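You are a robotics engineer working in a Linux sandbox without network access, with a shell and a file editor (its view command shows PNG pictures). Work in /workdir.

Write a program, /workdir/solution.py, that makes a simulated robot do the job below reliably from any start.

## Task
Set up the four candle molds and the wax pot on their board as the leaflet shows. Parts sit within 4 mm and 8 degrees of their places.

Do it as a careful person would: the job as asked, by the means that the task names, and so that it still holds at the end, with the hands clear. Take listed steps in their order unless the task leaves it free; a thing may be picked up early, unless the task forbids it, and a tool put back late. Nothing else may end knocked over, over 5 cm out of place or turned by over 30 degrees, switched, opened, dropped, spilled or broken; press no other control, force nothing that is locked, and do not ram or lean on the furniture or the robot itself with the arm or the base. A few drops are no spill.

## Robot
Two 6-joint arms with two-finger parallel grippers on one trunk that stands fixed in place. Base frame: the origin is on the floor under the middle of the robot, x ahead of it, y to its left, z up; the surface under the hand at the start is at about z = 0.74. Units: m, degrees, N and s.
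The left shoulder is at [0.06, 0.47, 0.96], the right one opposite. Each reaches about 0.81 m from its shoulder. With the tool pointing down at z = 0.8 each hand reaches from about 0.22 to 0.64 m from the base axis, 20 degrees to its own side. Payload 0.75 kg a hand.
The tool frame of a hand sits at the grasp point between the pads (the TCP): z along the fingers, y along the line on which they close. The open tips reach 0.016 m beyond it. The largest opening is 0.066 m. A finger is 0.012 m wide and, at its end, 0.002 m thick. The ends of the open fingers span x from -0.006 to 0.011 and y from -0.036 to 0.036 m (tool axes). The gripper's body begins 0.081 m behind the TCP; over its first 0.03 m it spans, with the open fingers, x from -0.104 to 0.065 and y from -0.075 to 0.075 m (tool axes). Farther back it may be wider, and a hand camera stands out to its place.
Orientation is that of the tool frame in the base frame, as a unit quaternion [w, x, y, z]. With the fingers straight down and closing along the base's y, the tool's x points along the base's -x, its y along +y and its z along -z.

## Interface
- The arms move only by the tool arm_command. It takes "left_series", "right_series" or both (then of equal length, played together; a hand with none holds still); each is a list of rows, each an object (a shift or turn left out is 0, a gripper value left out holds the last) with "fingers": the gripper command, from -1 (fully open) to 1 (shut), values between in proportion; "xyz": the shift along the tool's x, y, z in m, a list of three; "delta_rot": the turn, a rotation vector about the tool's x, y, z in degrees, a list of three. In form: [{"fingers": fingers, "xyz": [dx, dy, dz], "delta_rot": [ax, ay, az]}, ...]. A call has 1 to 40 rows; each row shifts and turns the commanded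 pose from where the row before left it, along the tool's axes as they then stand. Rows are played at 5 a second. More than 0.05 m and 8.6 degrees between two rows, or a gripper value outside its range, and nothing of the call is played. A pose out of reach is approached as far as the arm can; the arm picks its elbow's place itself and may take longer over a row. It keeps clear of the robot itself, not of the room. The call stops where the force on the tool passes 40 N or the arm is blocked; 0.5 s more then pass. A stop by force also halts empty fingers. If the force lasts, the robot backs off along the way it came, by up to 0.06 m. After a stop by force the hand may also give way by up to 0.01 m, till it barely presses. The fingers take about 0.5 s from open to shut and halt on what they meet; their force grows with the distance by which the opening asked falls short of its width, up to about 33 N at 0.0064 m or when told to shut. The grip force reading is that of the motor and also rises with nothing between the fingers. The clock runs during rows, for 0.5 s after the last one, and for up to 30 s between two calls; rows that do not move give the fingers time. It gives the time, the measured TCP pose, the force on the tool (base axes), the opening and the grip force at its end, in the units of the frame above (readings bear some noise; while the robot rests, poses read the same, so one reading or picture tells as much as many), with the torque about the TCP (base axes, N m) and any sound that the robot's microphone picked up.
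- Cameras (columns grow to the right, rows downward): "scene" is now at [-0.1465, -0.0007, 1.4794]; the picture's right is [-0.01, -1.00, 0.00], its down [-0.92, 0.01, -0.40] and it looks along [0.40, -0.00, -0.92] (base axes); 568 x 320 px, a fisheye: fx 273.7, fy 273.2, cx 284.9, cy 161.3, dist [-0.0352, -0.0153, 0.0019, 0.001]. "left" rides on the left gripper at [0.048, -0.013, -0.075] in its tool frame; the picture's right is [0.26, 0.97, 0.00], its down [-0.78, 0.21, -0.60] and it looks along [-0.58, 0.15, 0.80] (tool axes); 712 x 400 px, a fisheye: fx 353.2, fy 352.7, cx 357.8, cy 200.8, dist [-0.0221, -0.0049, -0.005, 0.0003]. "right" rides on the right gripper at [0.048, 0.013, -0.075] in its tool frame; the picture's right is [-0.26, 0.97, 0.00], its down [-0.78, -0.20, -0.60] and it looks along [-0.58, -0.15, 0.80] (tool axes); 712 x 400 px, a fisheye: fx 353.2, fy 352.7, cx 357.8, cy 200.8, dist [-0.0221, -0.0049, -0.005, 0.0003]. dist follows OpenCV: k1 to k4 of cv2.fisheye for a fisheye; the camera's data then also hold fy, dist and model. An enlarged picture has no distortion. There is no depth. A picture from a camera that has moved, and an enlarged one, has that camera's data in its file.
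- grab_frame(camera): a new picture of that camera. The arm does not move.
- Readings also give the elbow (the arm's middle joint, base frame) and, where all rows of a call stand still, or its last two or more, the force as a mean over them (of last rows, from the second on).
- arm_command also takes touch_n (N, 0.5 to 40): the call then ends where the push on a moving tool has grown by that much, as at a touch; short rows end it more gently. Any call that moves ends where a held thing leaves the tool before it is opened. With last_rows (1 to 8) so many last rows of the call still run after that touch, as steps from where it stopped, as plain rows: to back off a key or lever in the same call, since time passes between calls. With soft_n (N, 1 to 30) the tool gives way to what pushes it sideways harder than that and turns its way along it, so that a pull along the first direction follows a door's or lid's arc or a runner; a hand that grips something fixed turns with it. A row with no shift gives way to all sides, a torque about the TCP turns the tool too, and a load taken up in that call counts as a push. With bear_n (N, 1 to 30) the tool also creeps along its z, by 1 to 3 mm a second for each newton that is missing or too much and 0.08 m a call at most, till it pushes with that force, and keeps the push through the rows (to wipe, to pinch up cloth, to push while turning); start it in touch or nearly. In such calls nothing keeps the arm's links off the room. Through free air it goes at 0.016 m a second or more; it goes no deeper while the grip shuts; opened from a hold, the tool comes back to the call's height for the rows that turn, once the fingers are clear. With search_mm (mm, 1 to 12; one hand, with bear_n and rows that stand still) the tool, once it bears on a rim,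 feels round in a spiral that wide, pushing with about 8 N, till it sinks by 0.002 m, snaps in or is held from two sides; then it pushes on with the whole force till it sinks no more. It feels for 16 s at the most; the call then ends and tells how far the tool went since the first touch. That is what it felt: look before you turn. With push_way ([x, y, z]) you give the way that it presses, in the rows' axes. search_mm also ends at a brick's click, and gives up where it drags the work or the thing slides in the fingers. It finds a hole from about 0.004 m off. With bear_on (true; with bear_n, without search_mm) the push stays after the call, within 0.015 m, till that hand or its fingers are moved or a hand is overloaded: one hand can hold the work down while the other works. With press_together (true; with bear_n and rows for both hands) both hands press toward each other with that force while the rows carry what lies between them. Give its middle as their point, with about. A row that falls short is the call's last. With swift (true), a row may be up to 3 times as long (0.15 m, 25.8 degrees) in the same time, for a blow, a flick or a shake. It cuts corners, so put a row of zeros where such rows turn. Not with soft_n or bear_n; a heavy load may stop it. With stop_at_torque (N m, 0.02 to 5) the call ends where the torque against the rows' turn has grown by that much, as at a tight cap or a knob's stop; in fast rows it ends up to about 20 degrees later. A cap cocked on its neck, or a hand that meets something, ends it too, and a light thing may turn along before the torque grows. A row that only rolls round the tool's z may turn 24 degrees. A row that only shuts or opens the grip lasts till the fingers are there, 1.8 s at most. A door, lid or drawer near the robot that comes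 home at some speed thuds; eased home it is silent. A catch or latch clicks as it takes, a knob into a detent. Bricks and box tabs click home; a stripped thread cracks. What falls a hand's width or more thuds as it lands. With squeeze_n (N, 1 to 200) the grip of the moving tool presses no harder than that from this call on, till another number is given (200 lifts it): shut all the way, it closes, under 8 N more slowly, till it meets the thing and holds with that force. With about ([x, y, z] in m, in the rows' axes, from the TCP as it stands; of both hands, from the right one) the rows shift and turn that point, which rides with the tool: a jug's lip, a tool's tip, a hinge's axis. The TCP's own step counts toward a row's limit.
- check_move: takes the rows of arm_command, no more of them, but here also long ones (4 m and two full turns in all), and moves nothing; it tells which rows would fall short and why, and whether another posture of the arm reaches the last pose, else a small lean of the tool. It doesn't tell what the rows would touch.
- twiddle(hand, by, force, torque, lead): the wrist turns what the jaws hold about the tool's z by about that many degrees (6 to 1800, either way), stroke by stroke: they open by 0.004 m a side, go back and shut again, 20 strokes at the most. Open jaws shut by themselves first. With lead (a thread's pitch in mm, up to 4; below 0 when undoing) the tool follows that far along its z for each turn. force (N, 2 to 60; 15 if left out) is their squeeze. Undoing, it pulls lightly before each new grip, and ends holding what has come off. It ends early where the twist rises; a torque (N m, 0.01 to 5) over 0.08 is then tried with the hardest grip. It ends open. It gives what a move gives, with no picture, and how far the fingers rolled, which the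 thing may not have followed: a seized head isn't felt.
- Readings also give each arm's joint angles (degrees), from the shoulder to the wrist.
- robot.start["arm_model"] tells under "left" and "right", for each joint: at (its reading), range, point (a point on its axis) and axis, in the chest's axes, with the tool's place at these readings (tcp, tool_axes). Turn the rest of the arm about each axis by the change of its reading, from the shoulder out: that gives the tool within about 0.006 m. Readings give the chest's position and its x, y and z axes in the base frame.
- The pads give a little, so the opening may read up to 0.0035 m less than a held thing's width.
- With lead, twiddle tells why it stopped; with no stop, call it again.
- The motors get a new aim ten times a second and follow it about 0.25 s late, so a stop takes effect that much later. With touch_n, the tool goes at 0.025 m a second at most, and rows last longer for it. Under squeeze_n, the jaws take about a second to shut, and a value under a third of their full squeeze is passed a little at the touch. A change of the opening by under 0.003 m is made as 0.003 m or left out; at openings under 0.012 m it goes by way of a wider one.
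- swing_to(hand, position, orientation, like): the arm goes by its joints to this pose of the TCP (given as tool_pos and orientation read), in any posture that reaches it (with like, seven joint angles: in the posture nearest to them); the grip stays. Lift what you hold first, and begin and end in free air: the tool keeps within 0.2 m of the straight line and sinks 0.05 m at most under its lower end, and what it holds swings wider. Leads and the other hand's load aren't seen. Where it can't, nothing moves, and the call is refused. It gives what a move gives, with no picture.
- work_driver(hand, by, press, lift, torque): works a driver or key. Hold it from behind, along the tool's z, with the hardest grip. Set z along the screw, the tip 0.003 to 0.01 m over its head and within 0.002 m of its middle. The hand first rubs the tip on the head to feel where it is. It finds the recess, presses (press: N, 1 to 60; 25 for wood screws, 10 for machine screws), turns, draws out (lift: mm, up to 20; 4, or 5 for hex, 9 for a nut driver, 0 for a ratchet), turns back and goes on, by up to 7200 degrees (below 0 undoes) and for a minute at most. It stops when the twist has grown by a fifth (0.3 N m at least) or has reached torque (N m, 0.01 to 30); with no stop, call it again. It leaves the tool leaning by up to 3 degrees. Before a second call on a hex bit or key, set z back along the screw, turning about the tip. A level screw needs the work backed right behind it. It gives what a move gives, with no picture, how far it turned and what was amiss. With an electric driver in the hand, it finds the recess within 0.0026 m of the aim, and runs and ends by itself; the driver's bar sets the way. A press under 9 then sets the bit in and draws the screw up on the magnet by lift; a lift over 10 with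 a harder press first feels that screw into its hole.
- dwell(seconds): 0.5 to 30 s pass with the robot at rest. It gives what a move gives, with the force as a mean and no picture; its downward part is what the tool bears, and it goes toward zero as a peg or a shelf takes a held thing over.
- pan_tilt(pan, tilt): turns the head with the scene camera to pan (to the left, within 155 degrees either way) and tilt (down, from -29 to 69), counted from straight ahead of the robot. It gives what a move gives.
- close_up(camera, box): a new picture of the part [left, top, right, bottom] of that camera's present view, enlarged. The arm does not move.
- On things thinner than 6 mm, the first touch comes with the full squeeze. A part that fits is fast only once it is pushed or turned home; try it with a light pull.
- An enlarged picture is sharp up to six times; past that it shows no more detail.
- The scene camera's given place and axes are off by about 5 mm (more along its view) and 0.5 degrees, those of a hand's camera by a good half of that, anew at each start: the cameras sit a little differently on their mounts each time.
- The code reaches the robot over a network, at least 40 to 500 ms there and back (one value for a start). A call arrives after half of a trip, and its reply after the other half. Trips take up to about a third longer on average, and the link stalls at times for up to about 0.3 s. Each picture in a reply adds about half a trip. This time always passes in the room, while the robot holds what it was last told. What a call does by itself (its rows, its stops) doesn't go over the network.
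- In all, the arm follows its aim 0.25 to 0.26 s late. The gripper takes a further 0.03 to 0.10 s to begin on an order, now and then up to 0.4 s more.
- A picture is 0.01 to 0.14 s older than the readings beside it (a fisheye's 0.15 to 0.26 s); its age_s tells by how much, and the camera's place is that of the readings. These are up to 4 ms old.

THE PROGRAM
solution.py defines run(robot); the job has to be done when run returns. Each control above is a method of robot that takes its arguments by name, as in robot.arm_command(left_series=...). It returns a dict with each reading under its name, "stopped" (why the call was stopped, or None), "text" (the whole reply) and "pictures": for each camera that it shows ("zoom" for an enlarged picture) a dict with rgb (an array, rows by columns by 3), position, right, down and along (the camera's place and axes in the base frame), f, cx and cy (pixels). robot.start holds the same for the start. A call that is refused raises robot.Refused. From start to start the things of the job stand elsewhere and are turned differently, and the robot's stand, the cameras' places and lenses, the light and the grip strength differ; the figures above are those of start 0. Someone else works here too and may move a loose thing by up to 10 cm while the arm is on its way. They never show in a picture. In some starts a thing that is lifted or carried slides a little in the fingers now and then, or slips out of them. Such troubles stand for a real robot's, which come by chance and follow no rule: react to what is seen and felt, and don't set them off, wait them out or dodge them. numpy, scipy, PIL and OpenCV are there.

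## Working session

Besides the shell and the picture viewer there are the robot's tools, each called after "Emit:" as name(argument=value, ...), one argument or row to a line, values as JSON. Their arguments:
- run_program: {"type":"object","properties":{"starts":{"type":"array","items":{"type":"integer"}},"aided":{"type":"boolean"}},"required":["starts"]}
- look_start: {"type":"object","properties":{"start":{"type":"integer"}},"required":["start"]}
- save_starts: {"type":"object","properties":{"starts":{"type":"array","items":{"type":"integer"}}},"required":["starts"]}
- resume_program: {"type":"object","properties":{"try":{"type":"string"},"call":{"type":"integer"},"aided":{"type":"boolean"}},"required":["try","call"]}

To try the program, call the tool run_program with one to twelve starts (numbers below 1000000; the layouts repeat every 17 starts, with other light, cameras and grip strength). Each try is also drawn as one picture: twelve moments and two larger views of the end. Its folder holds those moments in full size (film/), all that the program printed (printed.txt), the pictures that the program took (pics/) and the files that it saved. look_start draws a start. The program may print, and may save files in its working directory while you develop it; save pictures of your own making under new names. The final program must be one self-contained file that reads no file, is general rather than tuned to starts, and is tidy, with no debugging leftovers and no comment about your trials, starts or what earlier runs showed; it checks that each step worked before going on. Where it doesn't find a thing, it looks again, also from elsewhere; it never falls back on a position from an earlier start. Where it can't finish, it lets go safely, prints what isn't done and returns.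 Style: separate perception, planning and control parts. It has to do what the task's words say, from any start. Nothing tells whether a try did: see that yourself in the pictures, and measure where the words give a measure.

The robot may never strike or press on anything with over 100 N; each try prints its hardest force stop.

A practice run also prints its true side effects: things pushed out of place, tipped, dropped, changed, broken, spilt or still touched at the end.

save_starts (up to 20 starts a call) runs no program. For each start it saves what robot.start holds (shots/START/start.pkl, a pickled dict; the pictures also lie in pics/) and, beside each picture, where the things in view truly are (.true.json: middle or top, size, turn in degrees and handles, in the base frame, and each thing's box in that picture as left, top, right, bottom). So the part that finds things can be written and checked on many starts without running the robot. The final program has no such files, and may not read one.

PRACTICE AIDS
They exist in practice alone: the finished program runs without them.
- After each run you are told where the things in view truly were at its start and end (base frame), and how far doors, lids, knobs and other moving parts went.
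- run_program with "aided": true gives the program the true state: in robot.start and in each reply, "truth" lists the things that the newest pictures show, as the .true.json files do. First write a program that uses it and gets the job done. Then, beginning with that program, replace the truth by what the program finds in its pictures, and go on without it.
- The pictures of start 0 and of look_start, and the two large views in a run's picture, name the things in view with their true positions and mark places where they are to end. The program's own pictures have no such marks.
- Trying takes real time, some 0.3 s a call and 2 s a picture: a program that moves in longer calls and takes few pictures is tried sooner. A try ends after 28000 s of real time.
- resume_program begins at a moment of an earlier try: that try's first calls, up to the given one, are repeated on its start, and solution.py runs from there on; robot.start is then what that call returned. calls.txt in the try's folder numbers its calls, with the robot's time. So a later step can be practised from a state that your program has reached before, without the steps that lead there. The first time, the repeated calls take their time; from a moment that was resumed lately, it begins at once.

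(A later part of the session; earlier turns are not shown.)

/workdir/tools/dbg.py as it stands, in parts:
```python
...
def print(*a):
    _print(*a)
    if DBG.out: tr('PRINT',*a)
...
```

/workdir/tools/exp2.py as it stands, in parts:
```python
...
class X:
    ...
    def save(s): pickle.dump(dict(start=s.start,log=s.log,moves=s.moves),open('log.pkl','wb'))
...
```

```bash
cd /workdir; cat src/00_head.py src/21_models.py src/22_kinds.py
```

```text
"""Sets up the candle mold set on its board, step by step as its leaflet shows.

Perception fits edge models of the parts to enlarged camera pictures and learns how far the arms' readings are off.
Planning picks a hand and a grasp that reach and clear both ends of each move, with a hand-over where one arm can't.
Control steers the soft arms by their joint readings and sets the parts down under the eye of the cameras.
Lengths are in metres; a pose is a 4 x 4 matrix; a part's own frame has its origin in the middle of its foot.
"""
import itertools
from collections import Counter
from contextlib import suppress
from dataclasses import dataclass, replace
from functools import cached_property, lru_cache

import cv2
import numpy as np
from scipy.spatial import ConvexHull, KDTree
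from scipy.spatial.transform import Rotation

MM = 0.001
DEG = np.pi / 180
TABLE_Z = 0.74
# First and last hue in degrees and least saturation, after white balance on the table.
COLOURS = {"wood": (13, 56, 0.25), "green": (78, 165, 0.12), "red": (-15, 20, 0.45), "blue": (188, 240, 0.3),
           "brass": (30, 64, 0.4), "brown": (3, 40, 0.2)}

BOARD_TOP, BOARD_FLOOR = 28, 8
PILLAR_X, POCKET_XS, POT_X = -150, (-62, 6, 74), 152
RACK_SLOTS = (-63, -21, 21, 63)
FINGER_TIP = np.array([2.5, 0, 16]) * MM
TIPS = pose(FINGER_TIP)


def board_shape():
    shape = Shape("wood", 2.5).rectangle(200, 50, BOARD_TOP).rectangle(200, 50, 2).block(200, 50, 0, BOARD_TOP - 1.2)
    shape.spacing = 1.8
    shape.rectangle(30.6, 30.6, BOARD_TOP, PILLAR_X).rectangle(29.6, 29.6, BOARD_TOP - 1, PILLAR_X)
    shape.rectangle(24.95, 24.95, BOARD_TOP - 0.3, PILLAR_X)
    for side in (-1, 1):
        shape.rectangle(5.55, 20, BOARD_TOP + 0.15, PILLAR_X + side * 38.5)
    for x in POCKET_XS:
        shape.circle(22.1, BOARD_TOP, x)
    return shape.circle(28.4, BOARD_TOP, POT_X)


def rack_shape():
    shape, ends = Shape("wood", 2.0), [-99] + [y + side * 2.5 for y in RACK_SLOTS for side in (-1, 1)] + [81]
    for low, high in zip(ends[::2], ends[1::2]):
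        shape.rectangle(37.5, (high - low) / 2, 23, 0, (high + low) / 2)
    return shape.rectangle(37.5, 90, 0, 0, -9).uprights(37.5, 90, 0, 23, 0, -9).block(37.5, 90, 0, 22.5, 0, -9)


def leaflet_shape():
    sheet = [(0, -211, 0), (0, 211, 0), (150, 211, 260), (150, -211, 260)]
    return Shape(None, 6).loop(sheet).solid(sheet + [(150, -211, 0), (150, 211, 0)])


def with_funnel(shape, top):
    return shape.rectangle(5.3, 5.3, top).rectangle(2.5, 2.5, top - 2.8)


def seal_shape():
    return with_funnel(Shape("red", 1.2).box(24.6, 24.6, 0, 15).rectangle(23.6, 23.6, 16), 16)


def collar_shape():
    shape = Shape("green", 1.5).rectangle(34.5, 34.5, 0).rectangle(34.5, 34.5, 14).uprights(34.5, 34.5, 0, 14)
    shape.rectangle(23.5, 23.5, 14)
    for side in (-1, 1):
        shape.block(34.5, 5.5, 0, 14, 0, side * 29).block(5.5, 34.5, 0, 14, side * 29, 0)
    for i, j in QUADRANTS:
        for half_x, half_y, x, y in ((5, 2, i * 29.5, j * 10.5), (2, 5, j * 10.5, i * 29.5)):
            shape.rectangle(half_x, half_y, 23.3, x, y).uprights(half_x, half_y, 14, 23.3, x, y)
            shape.block(half_x, half_y, 14, 23.3, x, y)
    return shape


def beam_shape(colour, half):
    """The bridge or a wick bar: a beam on two low feet, with a hole for the pin."""
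    shape = Shape(colour, 1.2).rectangle(half, 8, 18).uprights(half, 8, 0, 18).block(half, 8, 4, 18)
    for side in (-1, 1):
        shape.line((5 - half, side * 8, 4), (half - 5, side * 8, 4))
        shape.rectangle(2.5, 8, 0, side * (half - 2.5)).block(2.5, 8, 0, 5, side * (half - 2.5))
    return with_funnel(shape, 18)


def long_pin_shape():
    return Shape(None, 1.2).rod((0, 0, 0), (0, 0, 99), 2).cylinder(7, 99, 113).circle(5, 115)


def short_pin_shape():
    return Shape("brass", 1.2).cylinder(17, 0, 2).rod((0, 0, 2), (0, 0, 79), 2).circle(2, 79)


def with_handle(shape):
    bends = ((27, 0, 65.4), (47.6, 0, 64.5), (47.6, 0, 35.4), (27, 0, 31.2))
    for start, end in zip(bends, bends[1:]):
        shape.rod(start, end, 2.6)
    return shape


def finger_edges(width):
    """The outline of both fingers as the hand's own camera sees them when they are wide open."""
    shape = Shape(None, 1.0)
    for side in (-1, 1):
        gap, mirror = np.array([0, width / MM / 2, 0]), np.array([1, side, 1])
        for start, end in (((7.4, 0, 16), (-2.4, 0, 16)), ((-2.4, 0, 16), (-18.1, 4.35, -28)),
                           ((7.4, 2.28, 16), (14.8, 17.7, -20))):
            shape.line((gap + start) * mirror, (gap + end) * mirror)
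    return shape


@lru_cache(maxsize=None)
def fingers_shape(width):
    blade = [(x, y, 16) for x in (-2.4, 7.4) for y in (0, 2.3)]
    blade += [(x, y, -41) for x in (-23, 19.5) for y in (5.3, 26.5)]
    root = [(x, y, z) for x, z in ((-23, -41), (20, -40), (28, -46), (28, -56), (21, -76), (-28, -76), (-28, -56))
            for y in (5, 27)]
    shape = Shape()
    for side, piece in itertools.product((-1, 1), (blade, root)):
        shape.solid((np.array(piece) + (0, width / MM / 2, 0)) * (1, side, 1))
    return shape


@lru_cache(maxsize=None)
def hand_shape(width):
    """The fingers at an opening, and with a little to spare the rail, the camera, the motor and the wrist."""
    shape = Shape()
    shape.solids += fingers_shape(width).solids
    shape.block(35, 81, -116, -72).block(21, 34, -104, -62, 50)
    return shape.block(47, 32, -154, -87, -63).block(40, 40, -239, -112)
DOWN = pose(turn=np.diag([-1.0, 1.0, -1.0]))
WIDEST = 66 * MM


@dataclass(eq=False)
class Grip:
    """A way to hold a part: the tool's pose in the part's frame, the width held and the opening to come and go with.

    Fingers that close askew may turn the part square with them, which makes the grip its squared one.
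    """
    tool: np.ndarray
    width: float
    opening: float
    cost: float
    squared: "Grip" = None


def grips(centre, width, across=0, tilts=range(-45, 46, 5), cost=0.0, rolled=0, deeper=0, room=14):
    """Grips with the fingertips on both sides of a centre, or so much deeper, coming down the part's z.

    They close along its y, turned by across degrees about its z and rolled about its x. The hand is tilted about the
    line on which it closes, and opens wider than the width by some room.
    """
    return [Grip(pose(np.array(centre) * MM, (rolled * DEG, 0, 0)) @ upright(0, 0, 0, (across + flip) * DEG) @ DOWN
                 @ pose(turn=(0, tilt * DEG, 0)) @ pose((0, 0, deeper * MM) - FINGER_TIP),
                 width * MM, min(WIDEST, (width + room) * MM), cost)
            for flip, tilt in itertools.product((0, 180), tilts)]


@dataclass(eq=False)
class Kind:
    """A kind of thing. It looks the same so many times in a turn as it has folds; a round one has none.

    The side grips serve to pass it from hand to hand, the spare ones to pick it up where it has fallen over.
    It can rest on the table tipped about its x by one of the tips. For more reach it may be put in canted about its x
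    by one of the cants, and settles level when let go. Both are in degrees.
    """
    name: str
    shape: Shape
    folds: int
    grips: list = ()
    side_grips: list = ()
    spare_grips: list = ()
    tips: tuple = (0,)
    cants: tuple = (0,)

    def __post_init__(self):
        self.side_grips = list(filter(self.fits, self.side_grips))
        self.spare_grips = list(filter(self.fits, self.spare_grips))
        self.grips = list(filter(self.fits, self.grips)) + self.side_grips

    def fits(self, grip):
        """Whether the open hand stays clear of the thing."""
        return hand_shape(round(grip.opening, 3)).distance(carry(inverse(grip.tool), self.shape.skin)).min() > 2 * MM

    def alike(self, where):
        """The poses in which the thing looks as it does in this one."""
        count = self.folds or 24
        return np.array([where @ pose(turn=(0, 0, 2 * np.pi * i / count)) for i in range(count)])

    def resting(self, turned):
        """The pose, turned like this one, in which the thing touches the ground with its middle over the origin."""
        corners = self.shape.corners @ turned[:3, :3].T
        return pose(-np.r_[turned[:2, :3] @ self.shape.middle, corners[:, 2].min()], turned[:3, :3])

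    def nearest_alike(self, where, other):
        return min(self.alike(where), key=lambda alike: apart(alike, other)[1])

    def is_near(self, where, seat):
        """Whether a pose is within the task's tolerance of a seat, with a little to spare."""
        step = step_between(self.nearest_alike(seat, where), where) * (1, 1, 1, 1, 1, bool(self.folds))
        return np.linalg.norm(step[:3]) < 3.5 * MM and np.linalg.norm(step[3:]) < 7 * DEG


def panel(name, width):
    at_top = grips((0, 0, 87), 4) + grips((0, 0, 90), width, 90, cost=2)
    low_down = [grip for z in (45, 68) for grip in grips((width / 2 - 10, 0, z), 4, tilts=range(-80, 81, 5), cost=3)]
    from_side = grips((width / 2 - 11, 0, 45), 4, tilts=(-110, -90, 90, 110), cost=1)
    by_edges = [grip for z in (50, 65) for grip in grips((0, 0, z), width, 90, range(30, 151, 10), 2, deeper=2.3)]
    return Kind(name, Shape().bevelled_box(width / 2, 2, 100, 0.5), 2, at_top + low_down, from_side, by_edges, (90,))


def beam(name, colour, half, offset, cants, by_ends=()):
    """The bridge or a wick bar. It is gripped across its middle or, for more reach, to one side or askew."""
    across = [grip for x in (0, -offset, offset) for grip in grips((x, 0, 11), 16, cost=(x / 8) ** 2)]
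    askew, tilts = [], range(-30, 31, 10)
    for x, rolled in itertools.product((0, -offset, offset), (-36, -28, -18, 18, 28, 36)):
        pairs = zip(grips((x, 0, 10), 18.7, 0, tilts, abs(rolled) / 3 + abs(x) / 8, rolled, 2, 12),
                    grips((x, 0, 10), 16, 0, tilts, deeper=1))
        askew += [replace(grip, squared=squared) for grip, squared in pairs]
    overturned = [grip for x in (12 - half, half - 12) for rolled, width in ((90, 14), (-90, 14), (180, 16))
                  for grip in grips((x, 0, 11), width, 0, range(-45, 46, 15), 2, rolled, 2)]
    return Kind(name, beam_shape(colour, half), 2, [*across, *by_ends, *askew], (), overturned, (0, 90, 180), cants)


BOARD = Kind("board", board_shape(), 1)
RACK = Kind("rack", rack_shape(), 1)
BLOCK = Kind("pin block", Shape("wood").box(22, 22, 0, 30), 4)
LEAFLET = Kind("leaflet", leaflet_shape(), 1)
SEAL = Kind("floor seal", seal_shape(), 4, grips((0, 0, 8), 49.2))
WIDE_PANEL, NARROW_PANEL = panel("wide panel", 59), panel("narrow panel", 49)
COLLAR = Kind("collar", collar_shape(), 4, grips((29.5, 0, 18.5), 25, tilts=range(-35, 36, 5)))
BRIDGE = beam("bridge", "green", 40, 13, (0, -4, 4, -8, 8, -12, 12))
LONG_PIN = Kind("long wick pin", long_pin_shape(), 0,
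                grips((0, 0, 106), 14) + grips((0, 0, 70), 4, tilts=range(-80, 81, 10), cost=3),
                grips((-3, 0, 70), 4, tilts=(-90, 90), cost=1) + grips((-3, 0, 40), 4, tilts=(-110, 110), cost=1),
                grips((0, 0, 106), 14, tilts=range(50, 131, 10), deeper=3), (87,))
MOLD = Kind("votive mold", Shape().cylinder(20.6, 0.5, 50, 23).circle(20.1, 50), 0, grips((0, 0, 38), 45),
            spare_grips=grips((0, 0, 30), 44, tilts=range(45, 66, 5), cost=2), tips=(0, 87))
SHORT_PIN = Kind("short wick pin", short_pin_shape(), 0, grips((0, 0, 68), 4, tilts=range(-45, 31, 5)),
                 spare_grips=grips((0, 0, 32), 4, tilts=range(50, 121, 10), cost=2, deeper=3), tips=(0, 102))
BAR = beam("wick bar", "brown", 29, 16, (0, -4, 4, -8, 8),
           grips((0, 0, 11), 58, 90, cost=2) + grips((0, 0, 14), 58, 90, cost=14))
POT = Kind("wax pot", with_handle(Shape("blue").cylinder(27.4, 1.3, 74).circle(24.3, 74)), 1,
           grips((0, 0, 58), 54.8) + grips((0, 0, 58), 54.8, 30, cost=0.5) + grips((0, 0, 58), 54.8, -30, cost=0.5))
HANDLE, POT_BODY = with_handle(Shape("blue", 1.0)), Shape().cylinder(27.4, 0, 74)


@dataclass(eq=False)
class Place:
    """Where a part belongs in the board's frame.

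    The gates are the heights above that seat at which it enters something on its way down, each with the places
    of the parts that it has to fit there.
    """
    kind: Kind
    seat: np.ndarray
    gates: dict


def leaflet_steps():
    """The places of all parts, in the leaflet's order."""
    def add(kind, x, y, z, yaw, gates):
        places.append(Place(kind, upright(x * MM, y * MM, z * MM, yaw * DEG), {h * MM: on for h, on in gates.items()}))
        return places[-1]

    places = []
    seal = add(SEAL, PILLAR_X, 0, BOARD_TOP, 0, {6: []})
    wide = [add(WIDE_PANEL, PILLAR_X, y, BOARD_FLOOR, 0, {36: [seal], 20: []}) for y in (27.3, -27.3)]
    narrow = [add(NARROW_PANEL, PILLAR_X + x, 0, BOARD_FLOOR, 90, {100: wide, 36: [seal], 20: []})
              for x in (27.3, -27.3)]
    collar = add(COLLAR, PILLAR_X, 0, 98, 0, {10: wide + narrow})
    bridge = add(BRIDGE, PILLAR_X, 0, 108, 0, {11: [collar], 4: [collar]})
    add(LONG_PIN, PILLAR_X, 0, 34, 0, {92: [bridge], 10: []})
    molds = [add(MOLD, x, 0, BOARD_FLOOR, 0, {20: []}) for x in POCKET_XS]
    pins = [add(SHORT_PIN, x, 0, 12, 0, {46: [mold]}) for x, mold in zip(POCKET_XS, molds)]
    for x, mold, pin in zip(POCKET_XS, molds, pins):
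        add(BAR, x, 0, 54, 90, {38: [pin], 4: [mold]})
    add(POT, POT_X, 0, BOARD_FLOOR, 0, {20: []})
    return places
```

```bash
cd /workdir; tail -45 runs/047_start204/calls.txt | cut -c1-200; ls runs/047_start204 runs/047_start204/pics | tail -40
```

```text
150 368.5 s arm_command
151 370.5 s arm_command
152 372.6 s arm_command
153 373.9 s arm_command
154 376.3 s arm_command
155 376.7 s close_up
156 381.9 s arm_command
157 382.2 s close_up
158 385.4 s arm_command
159 387.6 s arm_command
160 389.3 s arm_command
161 391.0 s arm_command
162 392.7 s arm_command
163 394.0 s arm_command
164 397.1 s arm_command
165 399.1 s dwell
166 400.1 s swing_to
167 402.2 s arm_command
168 406.5 s arm_command
169 408.0 s arm_command
170 411.9 s arm_command
171 412.3 s close_up
172 420.1 s arm_command
173 420.6 s close_up
174 426.3 s arm_command
175 426.7 s close_up
176 455.4 s arm_command
177 455.8 s close_up
178 456.4 s close_up
179 456.9 s close_up
180 463.2 s arm_command
181 463.5 s close_up
182 467.9 s dwell
183 470.1 s arm_command
184 473.9 s arm_command
185 476.8 s dwell
186 479.8 s dwell
187 482.8 s dwell
188 485.6 s dwell
189 488.6 s dwell
190 491.6 s dwell
191 494.9 s dwell
192 497.7 s dwell
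193 500.8 s dwell
194 503.8 s dwell
121_zoom.json
121_zoom.png
125_zoom.json
125_zoom.png
127_zoom.json
127_zoom.png
135_zoom.json
135_zoom.png
141_zoom.json
141_zoom.png
144_zoom.json
144_zoom.png
152_zoom.json
152_zoom.png
155_zoom.json
155_zoom.png
159_zoom.json
159_zoom.png
171_zoom.json
171_zoom.png
178_zoom.json
178_zoom.png
185_zoom.json
185_zoom.png
187_zoom.json
187_zoom.png
203_zoom.json
203_zoom.png
205_zoom.json
205_zoom.png
207_zoom.json
207_zoom.png
210_zoom.json
210_zoom.png
211_zoom.json
211_zoom.png
212_zoom.json
212_zoom.png
214_zoom.json
214_zoom.png
```

```bash
cd /workdir; python3 - <<'E'
from PIL import Image
import glob
def sheet(fs,out,cols=3,w=660):
    ims=[Image.open(f).convert('RGB') for f in fs]
    ims=[i.resize((w,int(i.height*w/i.width))) for i in ims]
    h=max(i.height for i in ims); rows=(len(ims)+cols-1)//cols
    S=Image.new('RGB',(cols*w,rows*h))
    for k,i in enumerate(ims): S.paste(i,((k%cols)*w,(k//cols)*h))
    S.save(out)
fs=sorted(glob.glob('runs/047_start204/pics/*_zoom.png'))[-9:]
print(fs)
sheet(fs,'view/a.png')
E
ls runs/047_start204 runs/047_start204/film; cat tools/dbg.py | head -120
```

```text
['runs/047_start204/pics/185_zoom.png', 'runs/047_start204/pics/187_zoom.png', 'runs/047_start204/pics/203_zoom.png', 'runs/047_start204/pics/205_zoom.png', 'runs/047_start204/pics/207_zoom.png', 'runs/047_start204/pics/210_zoom.png', 'runs/047_start204/pics/211_zoom.png', 'runs/047_start204/pics/212_zoom.png', 'runs/047_start204/pics/214_zoom.png']
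runs/047_start204:
calls.txt
film
film.png
pics
printed.txt
solution.py

runs/047_start204/film:
00_0s.png
01_18s.png
02_69s.png
03_89s.png
04_120s.png
05_141s.png
06_184s.png
07_224s.png
08_270s.png
09_327s.png
10_406s.png
11_504s.png
# ---- debug harness ----
import pickle, io, os, time, traceback, sys
np.set_printoptions(precision=2, suppress=True, linewidth=220)
class DBG:
    out=None; n=0; k=0; job=None; truth={}; depth=0; log=[]; sight=[]; dir='.'; cpu=0; snap=True
def tr(*a):
    J=DBG.job
    DBG.out.write('%4d %6.1f '%(DBG.n,J.link.readings.get('t',0) if J else 0)+'  '*DBG.depth+' '.join(str(x) for x in a)+'\n'); DBG.out.flush()
def wrapped(angle, period=2 * np.pi): return (angle + period / 2) % period - period / 2
def mm(v): return '('+' '.join('%.1f'%(x*1e3) for x in np.ravel(v))+')'
def dg(v): return '('+' '.join('%.1f'%(x/DEG) for x in np.ravel(v))+')'
def _names():
    N={}
    for k,v in list(globals().items()):
        if isinstance(v,Kind):
            N[id(v)]=('K',k); N[id(v.shape)]=('S',k)
            for i,g in enumerate(v.grips+v.spare_grips): N[id(g)]=('G',k,i)
    return N
class _P(pickle.Pickler):
    def persistent_id(s,o):
        if o is s.robot: return ('R',)
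        if o is s.robot.Refused: return ('X',)
        if isinstance(o,View): return ('N',)
        if isinstance(o,Place): return ('P',[i for i,p in enumerate(DBG.job.places) if p is o][0]) if any(p is o for p in DBG.job.places) else None
        return s.N.get(id(o))
class _U(pickle.Unpickler):
    def persistent_load(s,p):
        g=globals()
        return {'R':lambda:s.robot,'X':lambda:s.robot.Refused,'N':lambda:None,'K':lambda:g[p[1]],'S':lambda:g[p[1]].shape,'G':lambda:(g[p[1]].grips+g[p[1]].spare_grips)[p[2]],'P':lambda:s.places[p[1]]}[p[0]]()
    def find_class(s,m,n): return globals()[n] if n in globals() and isinstance(globals()[n],type) and not m.startswith(('numpy','scipy')) else super().find_class(m,n)
def freeze(obj):
    J=DBG.job; f=io.BytesIO(); p=_P(f); p.robot=J.link.robot; p.N=_names()
    keep=J.link.readings; J.link.readings={k:v for k,v in keep.items() if k not in('pictures','truth','text')}
    import types
    m=sys.modules.get(Job.__module__)
    if m is None or getattr(m,'Job',None) is not Job:
        m=types.ModuleType(Job.__module__) if m is None else m; sys.modules[Job.__module__]=m
        for k,v in globals().items():
            if isinstance(v,type): setattr(m,k,v)
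    try: p.dump(obj)
    finally: J.link.readings=keep
    return f.getvalue()
def thaw(b,robot):
    u=_U(io.BytesIO(b)); u.robot=robot; u.places=leaflet_steps(); return u.load()
_call=Link.call
def call(self,name,**a):
    r=_call(self,name,**a); DBG.n+=1
    if r.get('truth'):
        for t in r['truth']: DBG.truth[t['name'],t.get('id',tuple(np.round(t['centre'],2)))]=t
        DBG.last=r['truth']
    e={k:v for k,v in r.items() if k!='pictures'}
    e['pictures']={c:{**{k:v for k,v in p.items() if k!='rgb'},'png':cv2.imencode('.png',p['rgb'][:,:,::-1])[1] if not os.path.isdir('pics') else None} for c,p in (r.get('pictures') or {}).items()}
    DBG.log.append((name,a,e))
    if r.get('stopped'): tr('STOPPED',r['stopped'])
    if 'heard' in r.get('text','') or 'sound' in r.get('text',''): tr('SOUND',[l for l in r['text'].split('\n') if 'heard' in l or 'sound' in l])
    return r
Link.call=call
_si=Sighting.__init__
def si(self,*a,**k):
    _si(self,*a,**k)
    if self.thing.shape is not HANDLE: DBG.sight.append(self)
Sighting.__init__=si
def overlay(sightings,gamma=0.7,scale=1,raw=False):
    view=sightings[0].view
    im=(255*(view.rgb/255).clip(0,1)**gamma).astype(np.uint8)
    if scale!=1: im=cv2.resize(im,None,fx=scale,fy=scale,interpolation=cv2.INTER_CUBIC)
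    for s in ([] if raw else sightings):
        s.pick_edges(most=1500)
        if len(s.points)==0: continue
        s.measure(4)
        ok=((np.abs(s.offsets)<max(1.2,0.3*MM*s.scale()))&(s.weights>0.3)).any(axis=1)
        for p,o in zip(s.pixels,ok): cv2.circle(im,tuple((((p+0.5)*scale-0.5)*16).astype(int)),20,(0,255,255) if o else (255,0,255),-1,cv2.LINE_AA,4)
    return im
TN={'board':'mold board','wide panel':'side panel','narrow panel':'side panel','collar':'clamp collar','bridge':'long bridge'}
def true_board():
    for t in getattr(DBG,'last',[]):
        if t['name']=='mold board': DBG.tb=t
    t=getattr(DBG,'tb',None)
    if t is None: return None
    y=t['yaw']*DEG; y+=np.pi*round((yaw_of(DBG.job.scene.board.pose)-y)/np.pi)
    return upright(*t['centre'][:2],TABLE_Z,y)
def vs_truth(thing):
    B=true_board()
    if B is None: return ''
    W=B@inverse(DBG.job.scene.board.pose); P=W@thing.pose
    c=carry(P,thing.shape.middle)
    ts=[t for t in DBG.last if t['name']==TN.get(thing.kind.name,thing.kind.name)]
    if not ts: return ''
    t=min(ts,key=lambda t:np.linalg.norm(np.array(t['centre'])-c))
    e=B[:3,:3].T@(c-np.array(t['centre']))
    if np.linalg.norm(e)>0.04: return ''
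    return 'ERR %s yaw %.1f tilt %.1f/%s'%(mm(e),wrapped(yaw_of(P)-t['yaw']*DEG,np.pi/2)/DEG if thing.kind.folds else 0,lean_of(P)/DEG,t.get('tilt'))
def inb(p):
    r=inverse(DBG.job.scene.board.pose)@p
    return mm(r[:3,3])+dg([np.arctan2(r[0,2],r[2,2]),np.arctan2(r[1,2],r[2,2]),yaw_of(r)])
def wrap_eye(name):
    f=getattr(Eyes,name)
    def g(self,*a,**k):
        if name in('check_load','find_load') and len(a)>1: return f(self,*a,**k)
        DBG.sight=[]; n0=DBG.n; sc=DBG.job.scene
        if DBG.snap:
            os.makedirs('snap',exist_ok=True); open('snap/%04d_%s.pkl'%(n0+1,name),'wb').write(freeze((DBG.job,a,k)))
        arm=a[0] if a and isinstance(a[0],Arm) else None
        before={t:t.pose for t in sc.all}; lost=sc.lost(); hold=arm.load.local if arm and arm.load else None; t0=time.process_time(); res='RAISED'; tool=arm.pose if arm else None
        try:
            res=f(self,*a,**k); return res
        finally:
            dt=time.process_time()-t0
            if lost:
                for t in sc.all:
                    if t in lost or t not in before: tr('  ',t.kind.name,'LOST' if t.lost else mm(t.pose[:3,3])+dg([yaw_of(t.pose),lean_of(t.pose)])+' '+vs_truth(t))
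            if arm is None or name=='scan':
                DBG.sight=[Sighting(v,t,sc.things()) for v in dict.fromkeys(s.view for s in list(DBG.sight)) for t in sc.things()]
                tr(name.upper(),'%.1fs'%dt)
            ss=list({(id(s.view),id(s.thing)):s for s in DBG.sight}.values()); txt=[]
            if arm and name!='scan':
                for s in ss:
                    th=s.thing
                    if not isinstance(th,Thing): txt.append('b%.2f/%d'%(s.support(),len(s.points)))
                    elif th not in before: continue
```

View /workdir/view/a.png

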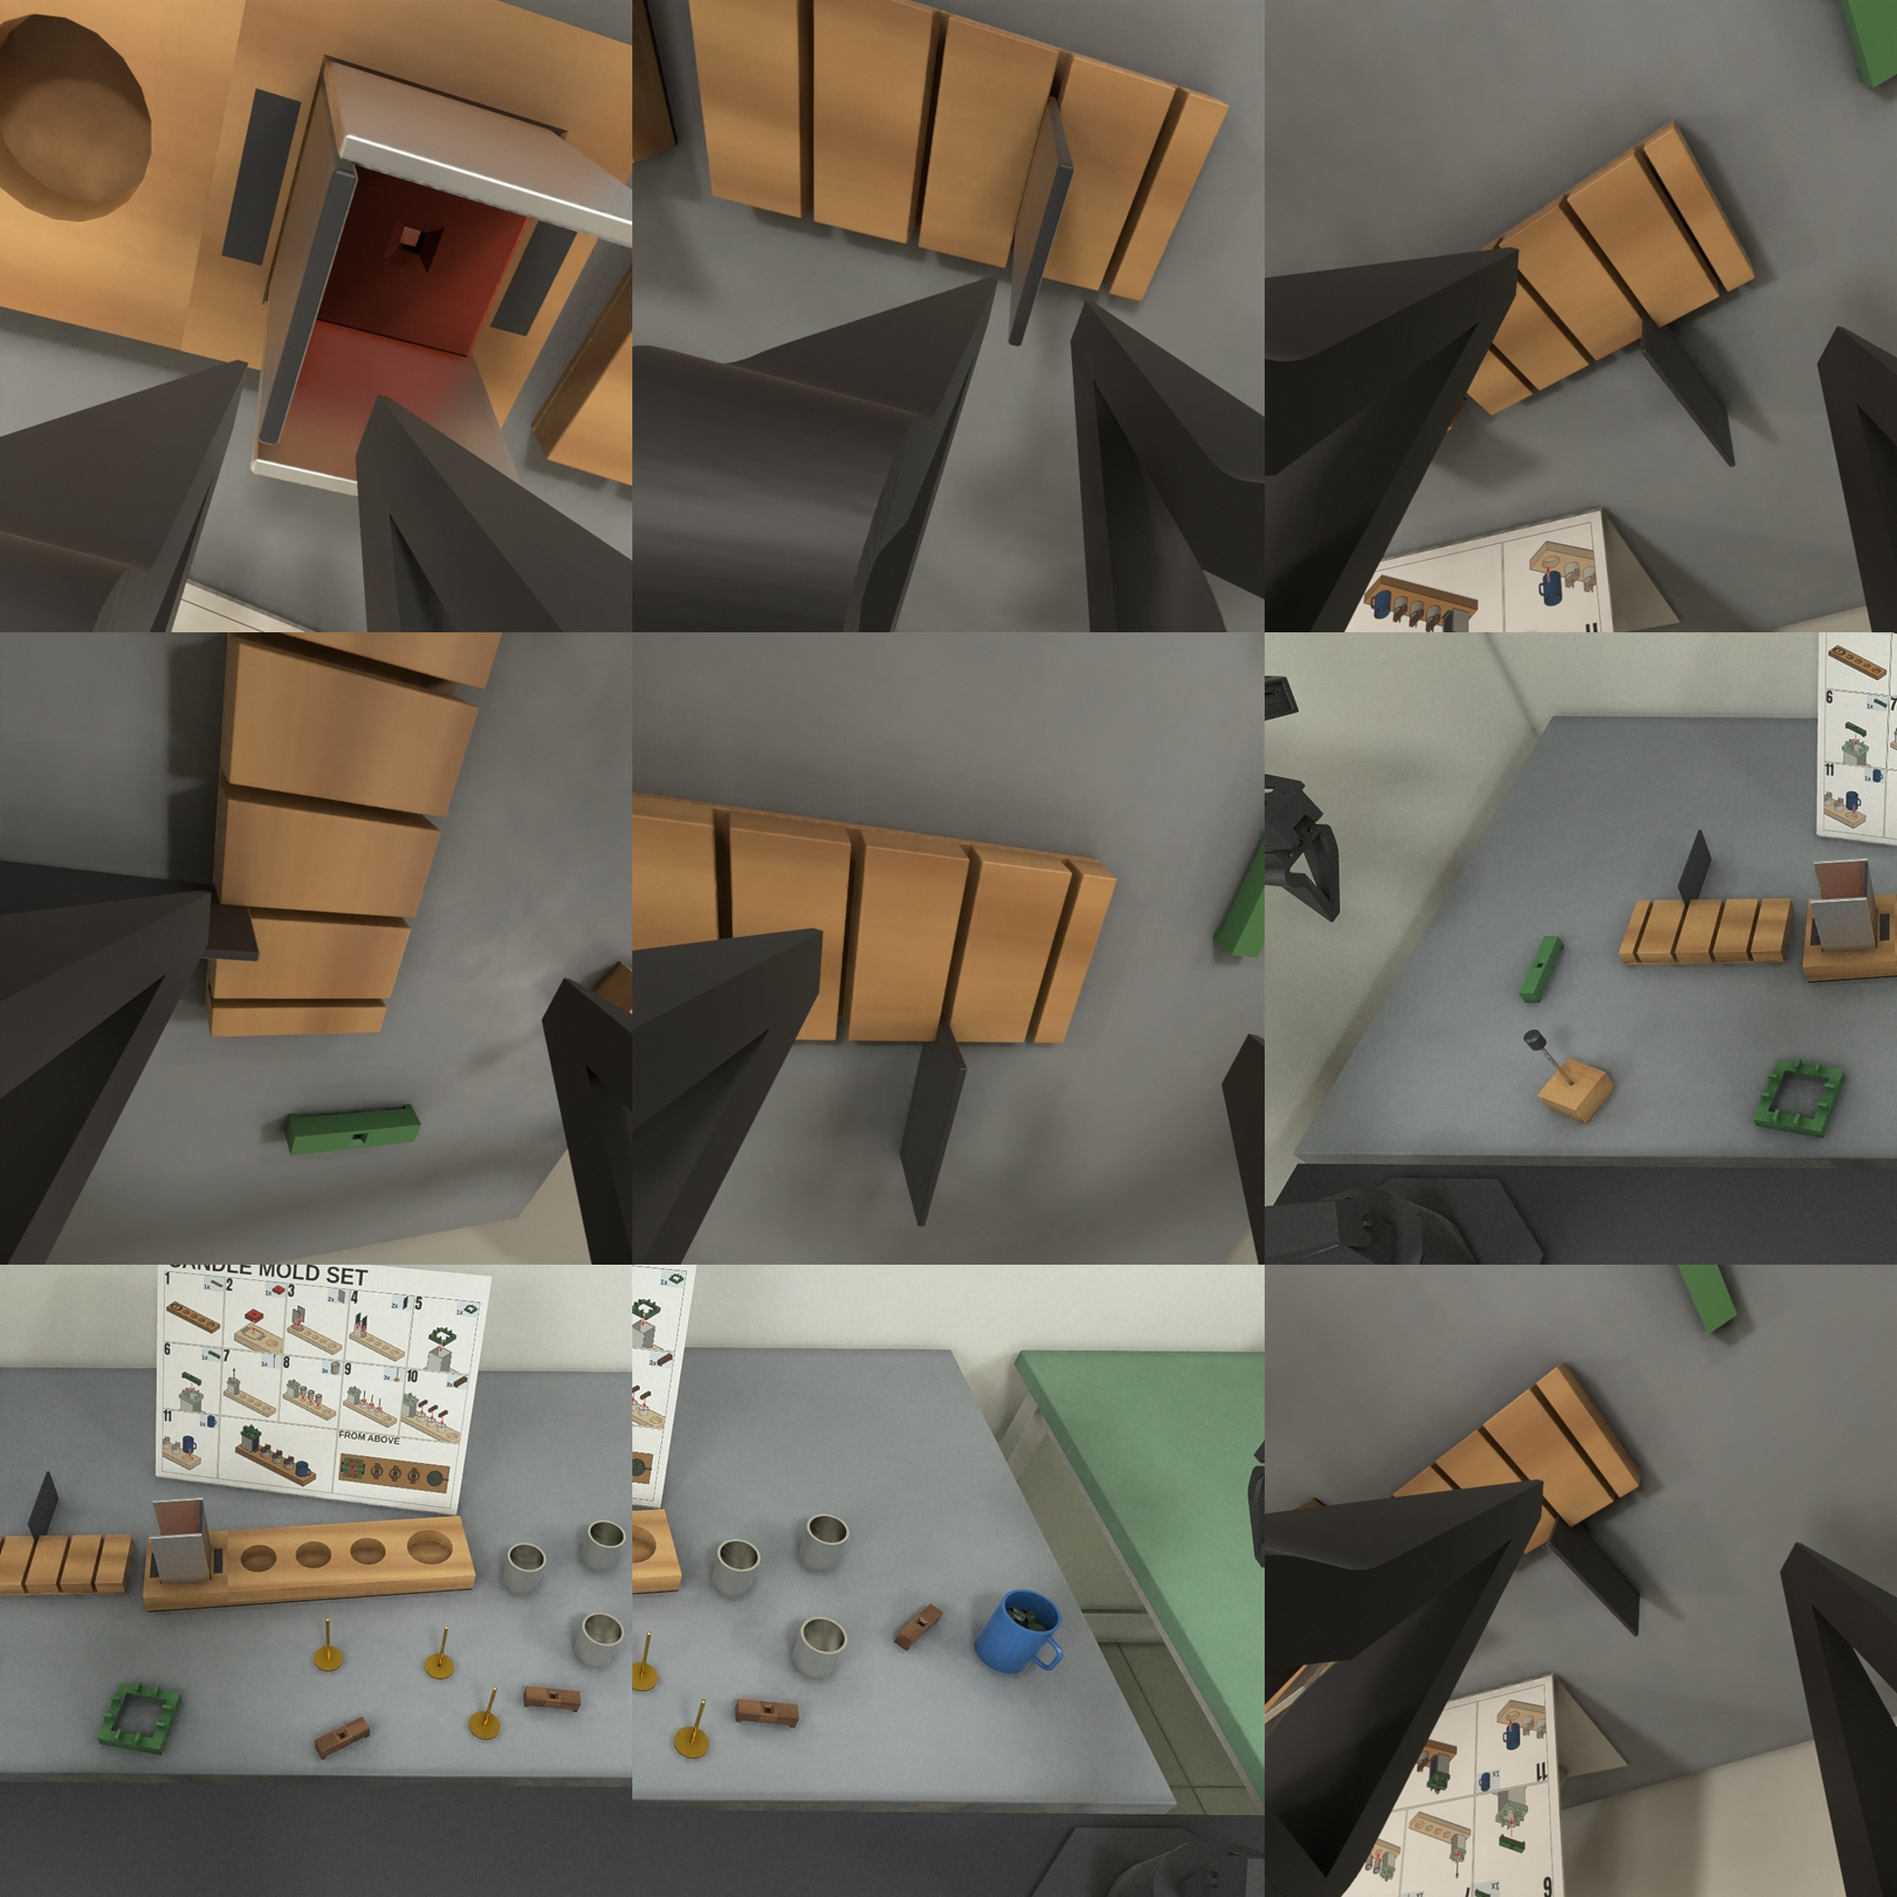

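```bash
cd /workdir; cat > tools/sheet.py <<'E'
from PIL import Image, ImageDraw
import glob,sys
def sheet(fs,out,cols=3,w=500):
    ims=[Image.open(f).convert('RGB') for f in fs]
    ims=[i.resize((w,int(i.height*w/i.width))) for i in ims]
    h=max(i.height for i in ims); rows=(len(ims)+cols-1)//cols
    S=Image.new('RGB',(cols*w,rows*h))
    for k,i in enumerate(ims):
        ImageDraw.Draw(i).text((4,4),fs[k].split('/')[-1],fill=(255,255,0))
        S.paste(i,((k%cols)*w,(k//cols)*h))
    S.save(out)
if __name__=='__main__':
    fs=sorted(glob.glob('/workdir/runs/%s/pics/*_zoom.png'%sys.argv[1]))
    a,b=int(sys.argv[2]),int(sys.argv[3])
    fs=[f for f in fs if a<=int(f.split('/')[-1][:3])<=b]
    print([f.split('/')[-1][:3] for f in fs])
    sheet(fs,'/workdir/view/a.png',int(sys.argv[4]),int(sys.argv[5]))
E
ls runs/047_start210/pics | grep zoom.png | tr '\n' ' '; awk '{printf "%s:%s:%s ", $1,$2,substr($4,1,5)}' runs/047_start210/calls.txt | tr ' ' '\n' | tail -150 | tr '\n' ' '
```

```text
003_zoom.png 008_zoom.png 011_zoom.png 012_zoom.png 013_zoom.png 016_zoom.png 020_zoom.png 024_zoom.png 027_zoom.png 031_zoom.png 036_zoom.png 040_zoom.png 045_zoom.png 049_zoom.png 052_zoom.png 055_zoom.png 065_zoom.png 068_zoom.png 070_zoom.png 077_zoom.png 081_zoom.png 088_zoom.png 092_zoom.png 094_zoom.png 101_zoom.png 115_zoom.png 118_zoom.png 126_zoom.png 131_zoom.png 133_zoom.png 137_zoom.png 144_zoom.png 146_zoom.png 155_zoom.png 157_zoom.png 161_zoom.png 170_zoom.png 175_zoom.png 185_zoom.png 187_zoom.png 200_zoom.png 202_zoom.png 206_zoom.png 210_zoom.png 216_zoom.png 219_zoom.png 221_zoom.png 232_zoom.png 239_zoom.png 249_zoom.png 253_zoom.png 258_zoom.png 261_zoom.png 263_zoom.png 272_zoom.png 275_zoom.png 280_zoom.png 284_zoom.png 286_zoom.png 290_zoom.png 293_zoom.png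 297_zoom.png 300_zoom.png 307_zoom.png 309_zoom.png 311_zoom.png 321_zoom.png 328_zoom.png 332_zoom.png 349_zoom.png 351_zoom.png 355_zoom.png 358_zoom.png 365_zoom.png 368_zoom.png 371_zoom.png 373_zoom.png 377_zoom.png 384_zoom.png 386_zoom.png 388_zoom.png 391_zoom.png 392_zoom.png 393_zoom.png 396_zoom.png 403_zoom.png 405_zoom.png 413_zoom.png 424_zoom.png 429_zoom.png 445_zoom.png 451_zoom.png 455_zoom.png 463_zoom.png 281:671.7:close 282:673.5:arm_c 283:675.3:arm_c 284:677.0:arm_c 285:678.2:arm_c 286:680.6:arm_c 287:680.9:close 288:682.5:arm_c 289:688.0:arm_c 290:694.2:arm_c 291:694.4:close 292:696.5:arm_c 293:698.1:arm_c 294:699.7:arm_c 295:701.2:arm_c 296:702.8:arm_c 297:705.1:arm_c 298:706.7:arm_c 299:708.4:arm_c 300:711.1:arm_c 301:712.9:dwell 302:713.9:swing 303:716.1:arm_c 304:721.8:arm_c 305:723.1:arm_c 306:727.1:arm_c 307:727.4:close 308:735.0:arm_c 309:735.3:close 310:744.5:arm_c 311:749.9:arm_c 312:750.2:close 313:766.5:arm_c 314:769.9:arm_c 315:770.2:close 316:772.6:dwell 317:773.6:arm_c 318:775.6:arm_c 319:782.5:arm_c 320:783.6:arm_c 321:787.6:arm_c 322:787.9:close 323:795.5:arm_c 324:795.8:close 325:804.9:arm_c 326:810.3:arm_c 327:810.6:close 328:828.6:arm_c 329:828.9:close 330:831.7:arm_c 331:837.8:arm_c 332:838.1:close 333:840.5:dwell 334:841.5:arm_c 335:843.5:arm_c 336:849.6:arm_c 337:850.8:arm_c 338:855.5:arm_c 339:855.9:close 340:863.5:arm_c 341:863.8:close 342:868.2:arm_c 343:868.5:close 344:890.1:arm_c 345:890.4:close 346:890.8:close 347:891.2:close 348:896.7:arm_c 349:902.8:arm_c 350:903.1:close 351:905.1:arm_c 352:906.7:arm_c 353:908.7:arm_c 354:910.3:arm_c 355:912.0:arm_c 356:914.8:arm_c 357:915.0:close 358:923.8:arm_c 359:924.1:close 360:927.4:arm_c 361:929.6:arm_c 362:931.8:arm_c 363:934.0:arm_c 364:936.1:arm_c 365:938.3:arm_c 366:938.6:close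 367:941.4:arm_c 368:943.6:arm_c 369:945.7:arm_c 370:947.9:arm_c 371:950.1:arm_c 372:952.3:arm_c 373:954.7:arm_c 374:957.1:arm_c 375:958.2:arm_c 376:961.2:arm_c 377:961.5:close 378:965.2:arm_c 379:973.7:arm_c 380:982.9:arm_c 381:984.6:arm_c 382:984.9:close 383:987.2:arm_c 384:988.8:arm_c 385:990.4:arm_c 386:992.0:arm_c 387:993.6:arm_c 388:995.2:arm_c 389:996.8:arm_c 390:998.4:arm_c 391:1000.0:arm_c 392:1001.6:arm_c 393:1004.4:arm_c 394:1006.6:arm_c 395:1008.3:arm_c 396:1011.7:arm_c 397:1012.0:close 398:1022.6:arm_c 399:1031.4:arm_c 400:1040.2:arm_c 401:1042.1:arm_c 402:1042.4:close 403:1044.5:arm_c 404:1046.0:arm_c 405:1047.6:arm_c 406:1047.9:close 407:1050.0:arm_c 408:1051.6:arm_c 409:1053.4:arm_c 410:1055.4:arm_c 411:1057.2:arm_c 412:1058.3:arm_c 413:1060.7:arm_c 414:1061.0:close 415:1065.4:dwell 416:1066.3:arm_c 417:1068.3:arm_c 418:1077.3:arm_c 419:1078.8:arm_c 420:1082.8:dwell 421:1086.9:dwell 422:1091.2:dwell 423:1095.6:dwell 424:1099.7:dwell 425:1104.0:dwell 426:1108.3:dwell 427:1112.7:dwell 428:1117.1:dwell 429:1121.4:dwell 430:1125.7:dwell 
```

```bash
cd /workdir; python3 tools/sheet.py 047_start210 328 396 4 420
```

```text
['328', '332', '349', '351', '355', '358', '365', '368', '371', '373', '377', '384', '386', '388', '391', '392', '393', '396']
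```

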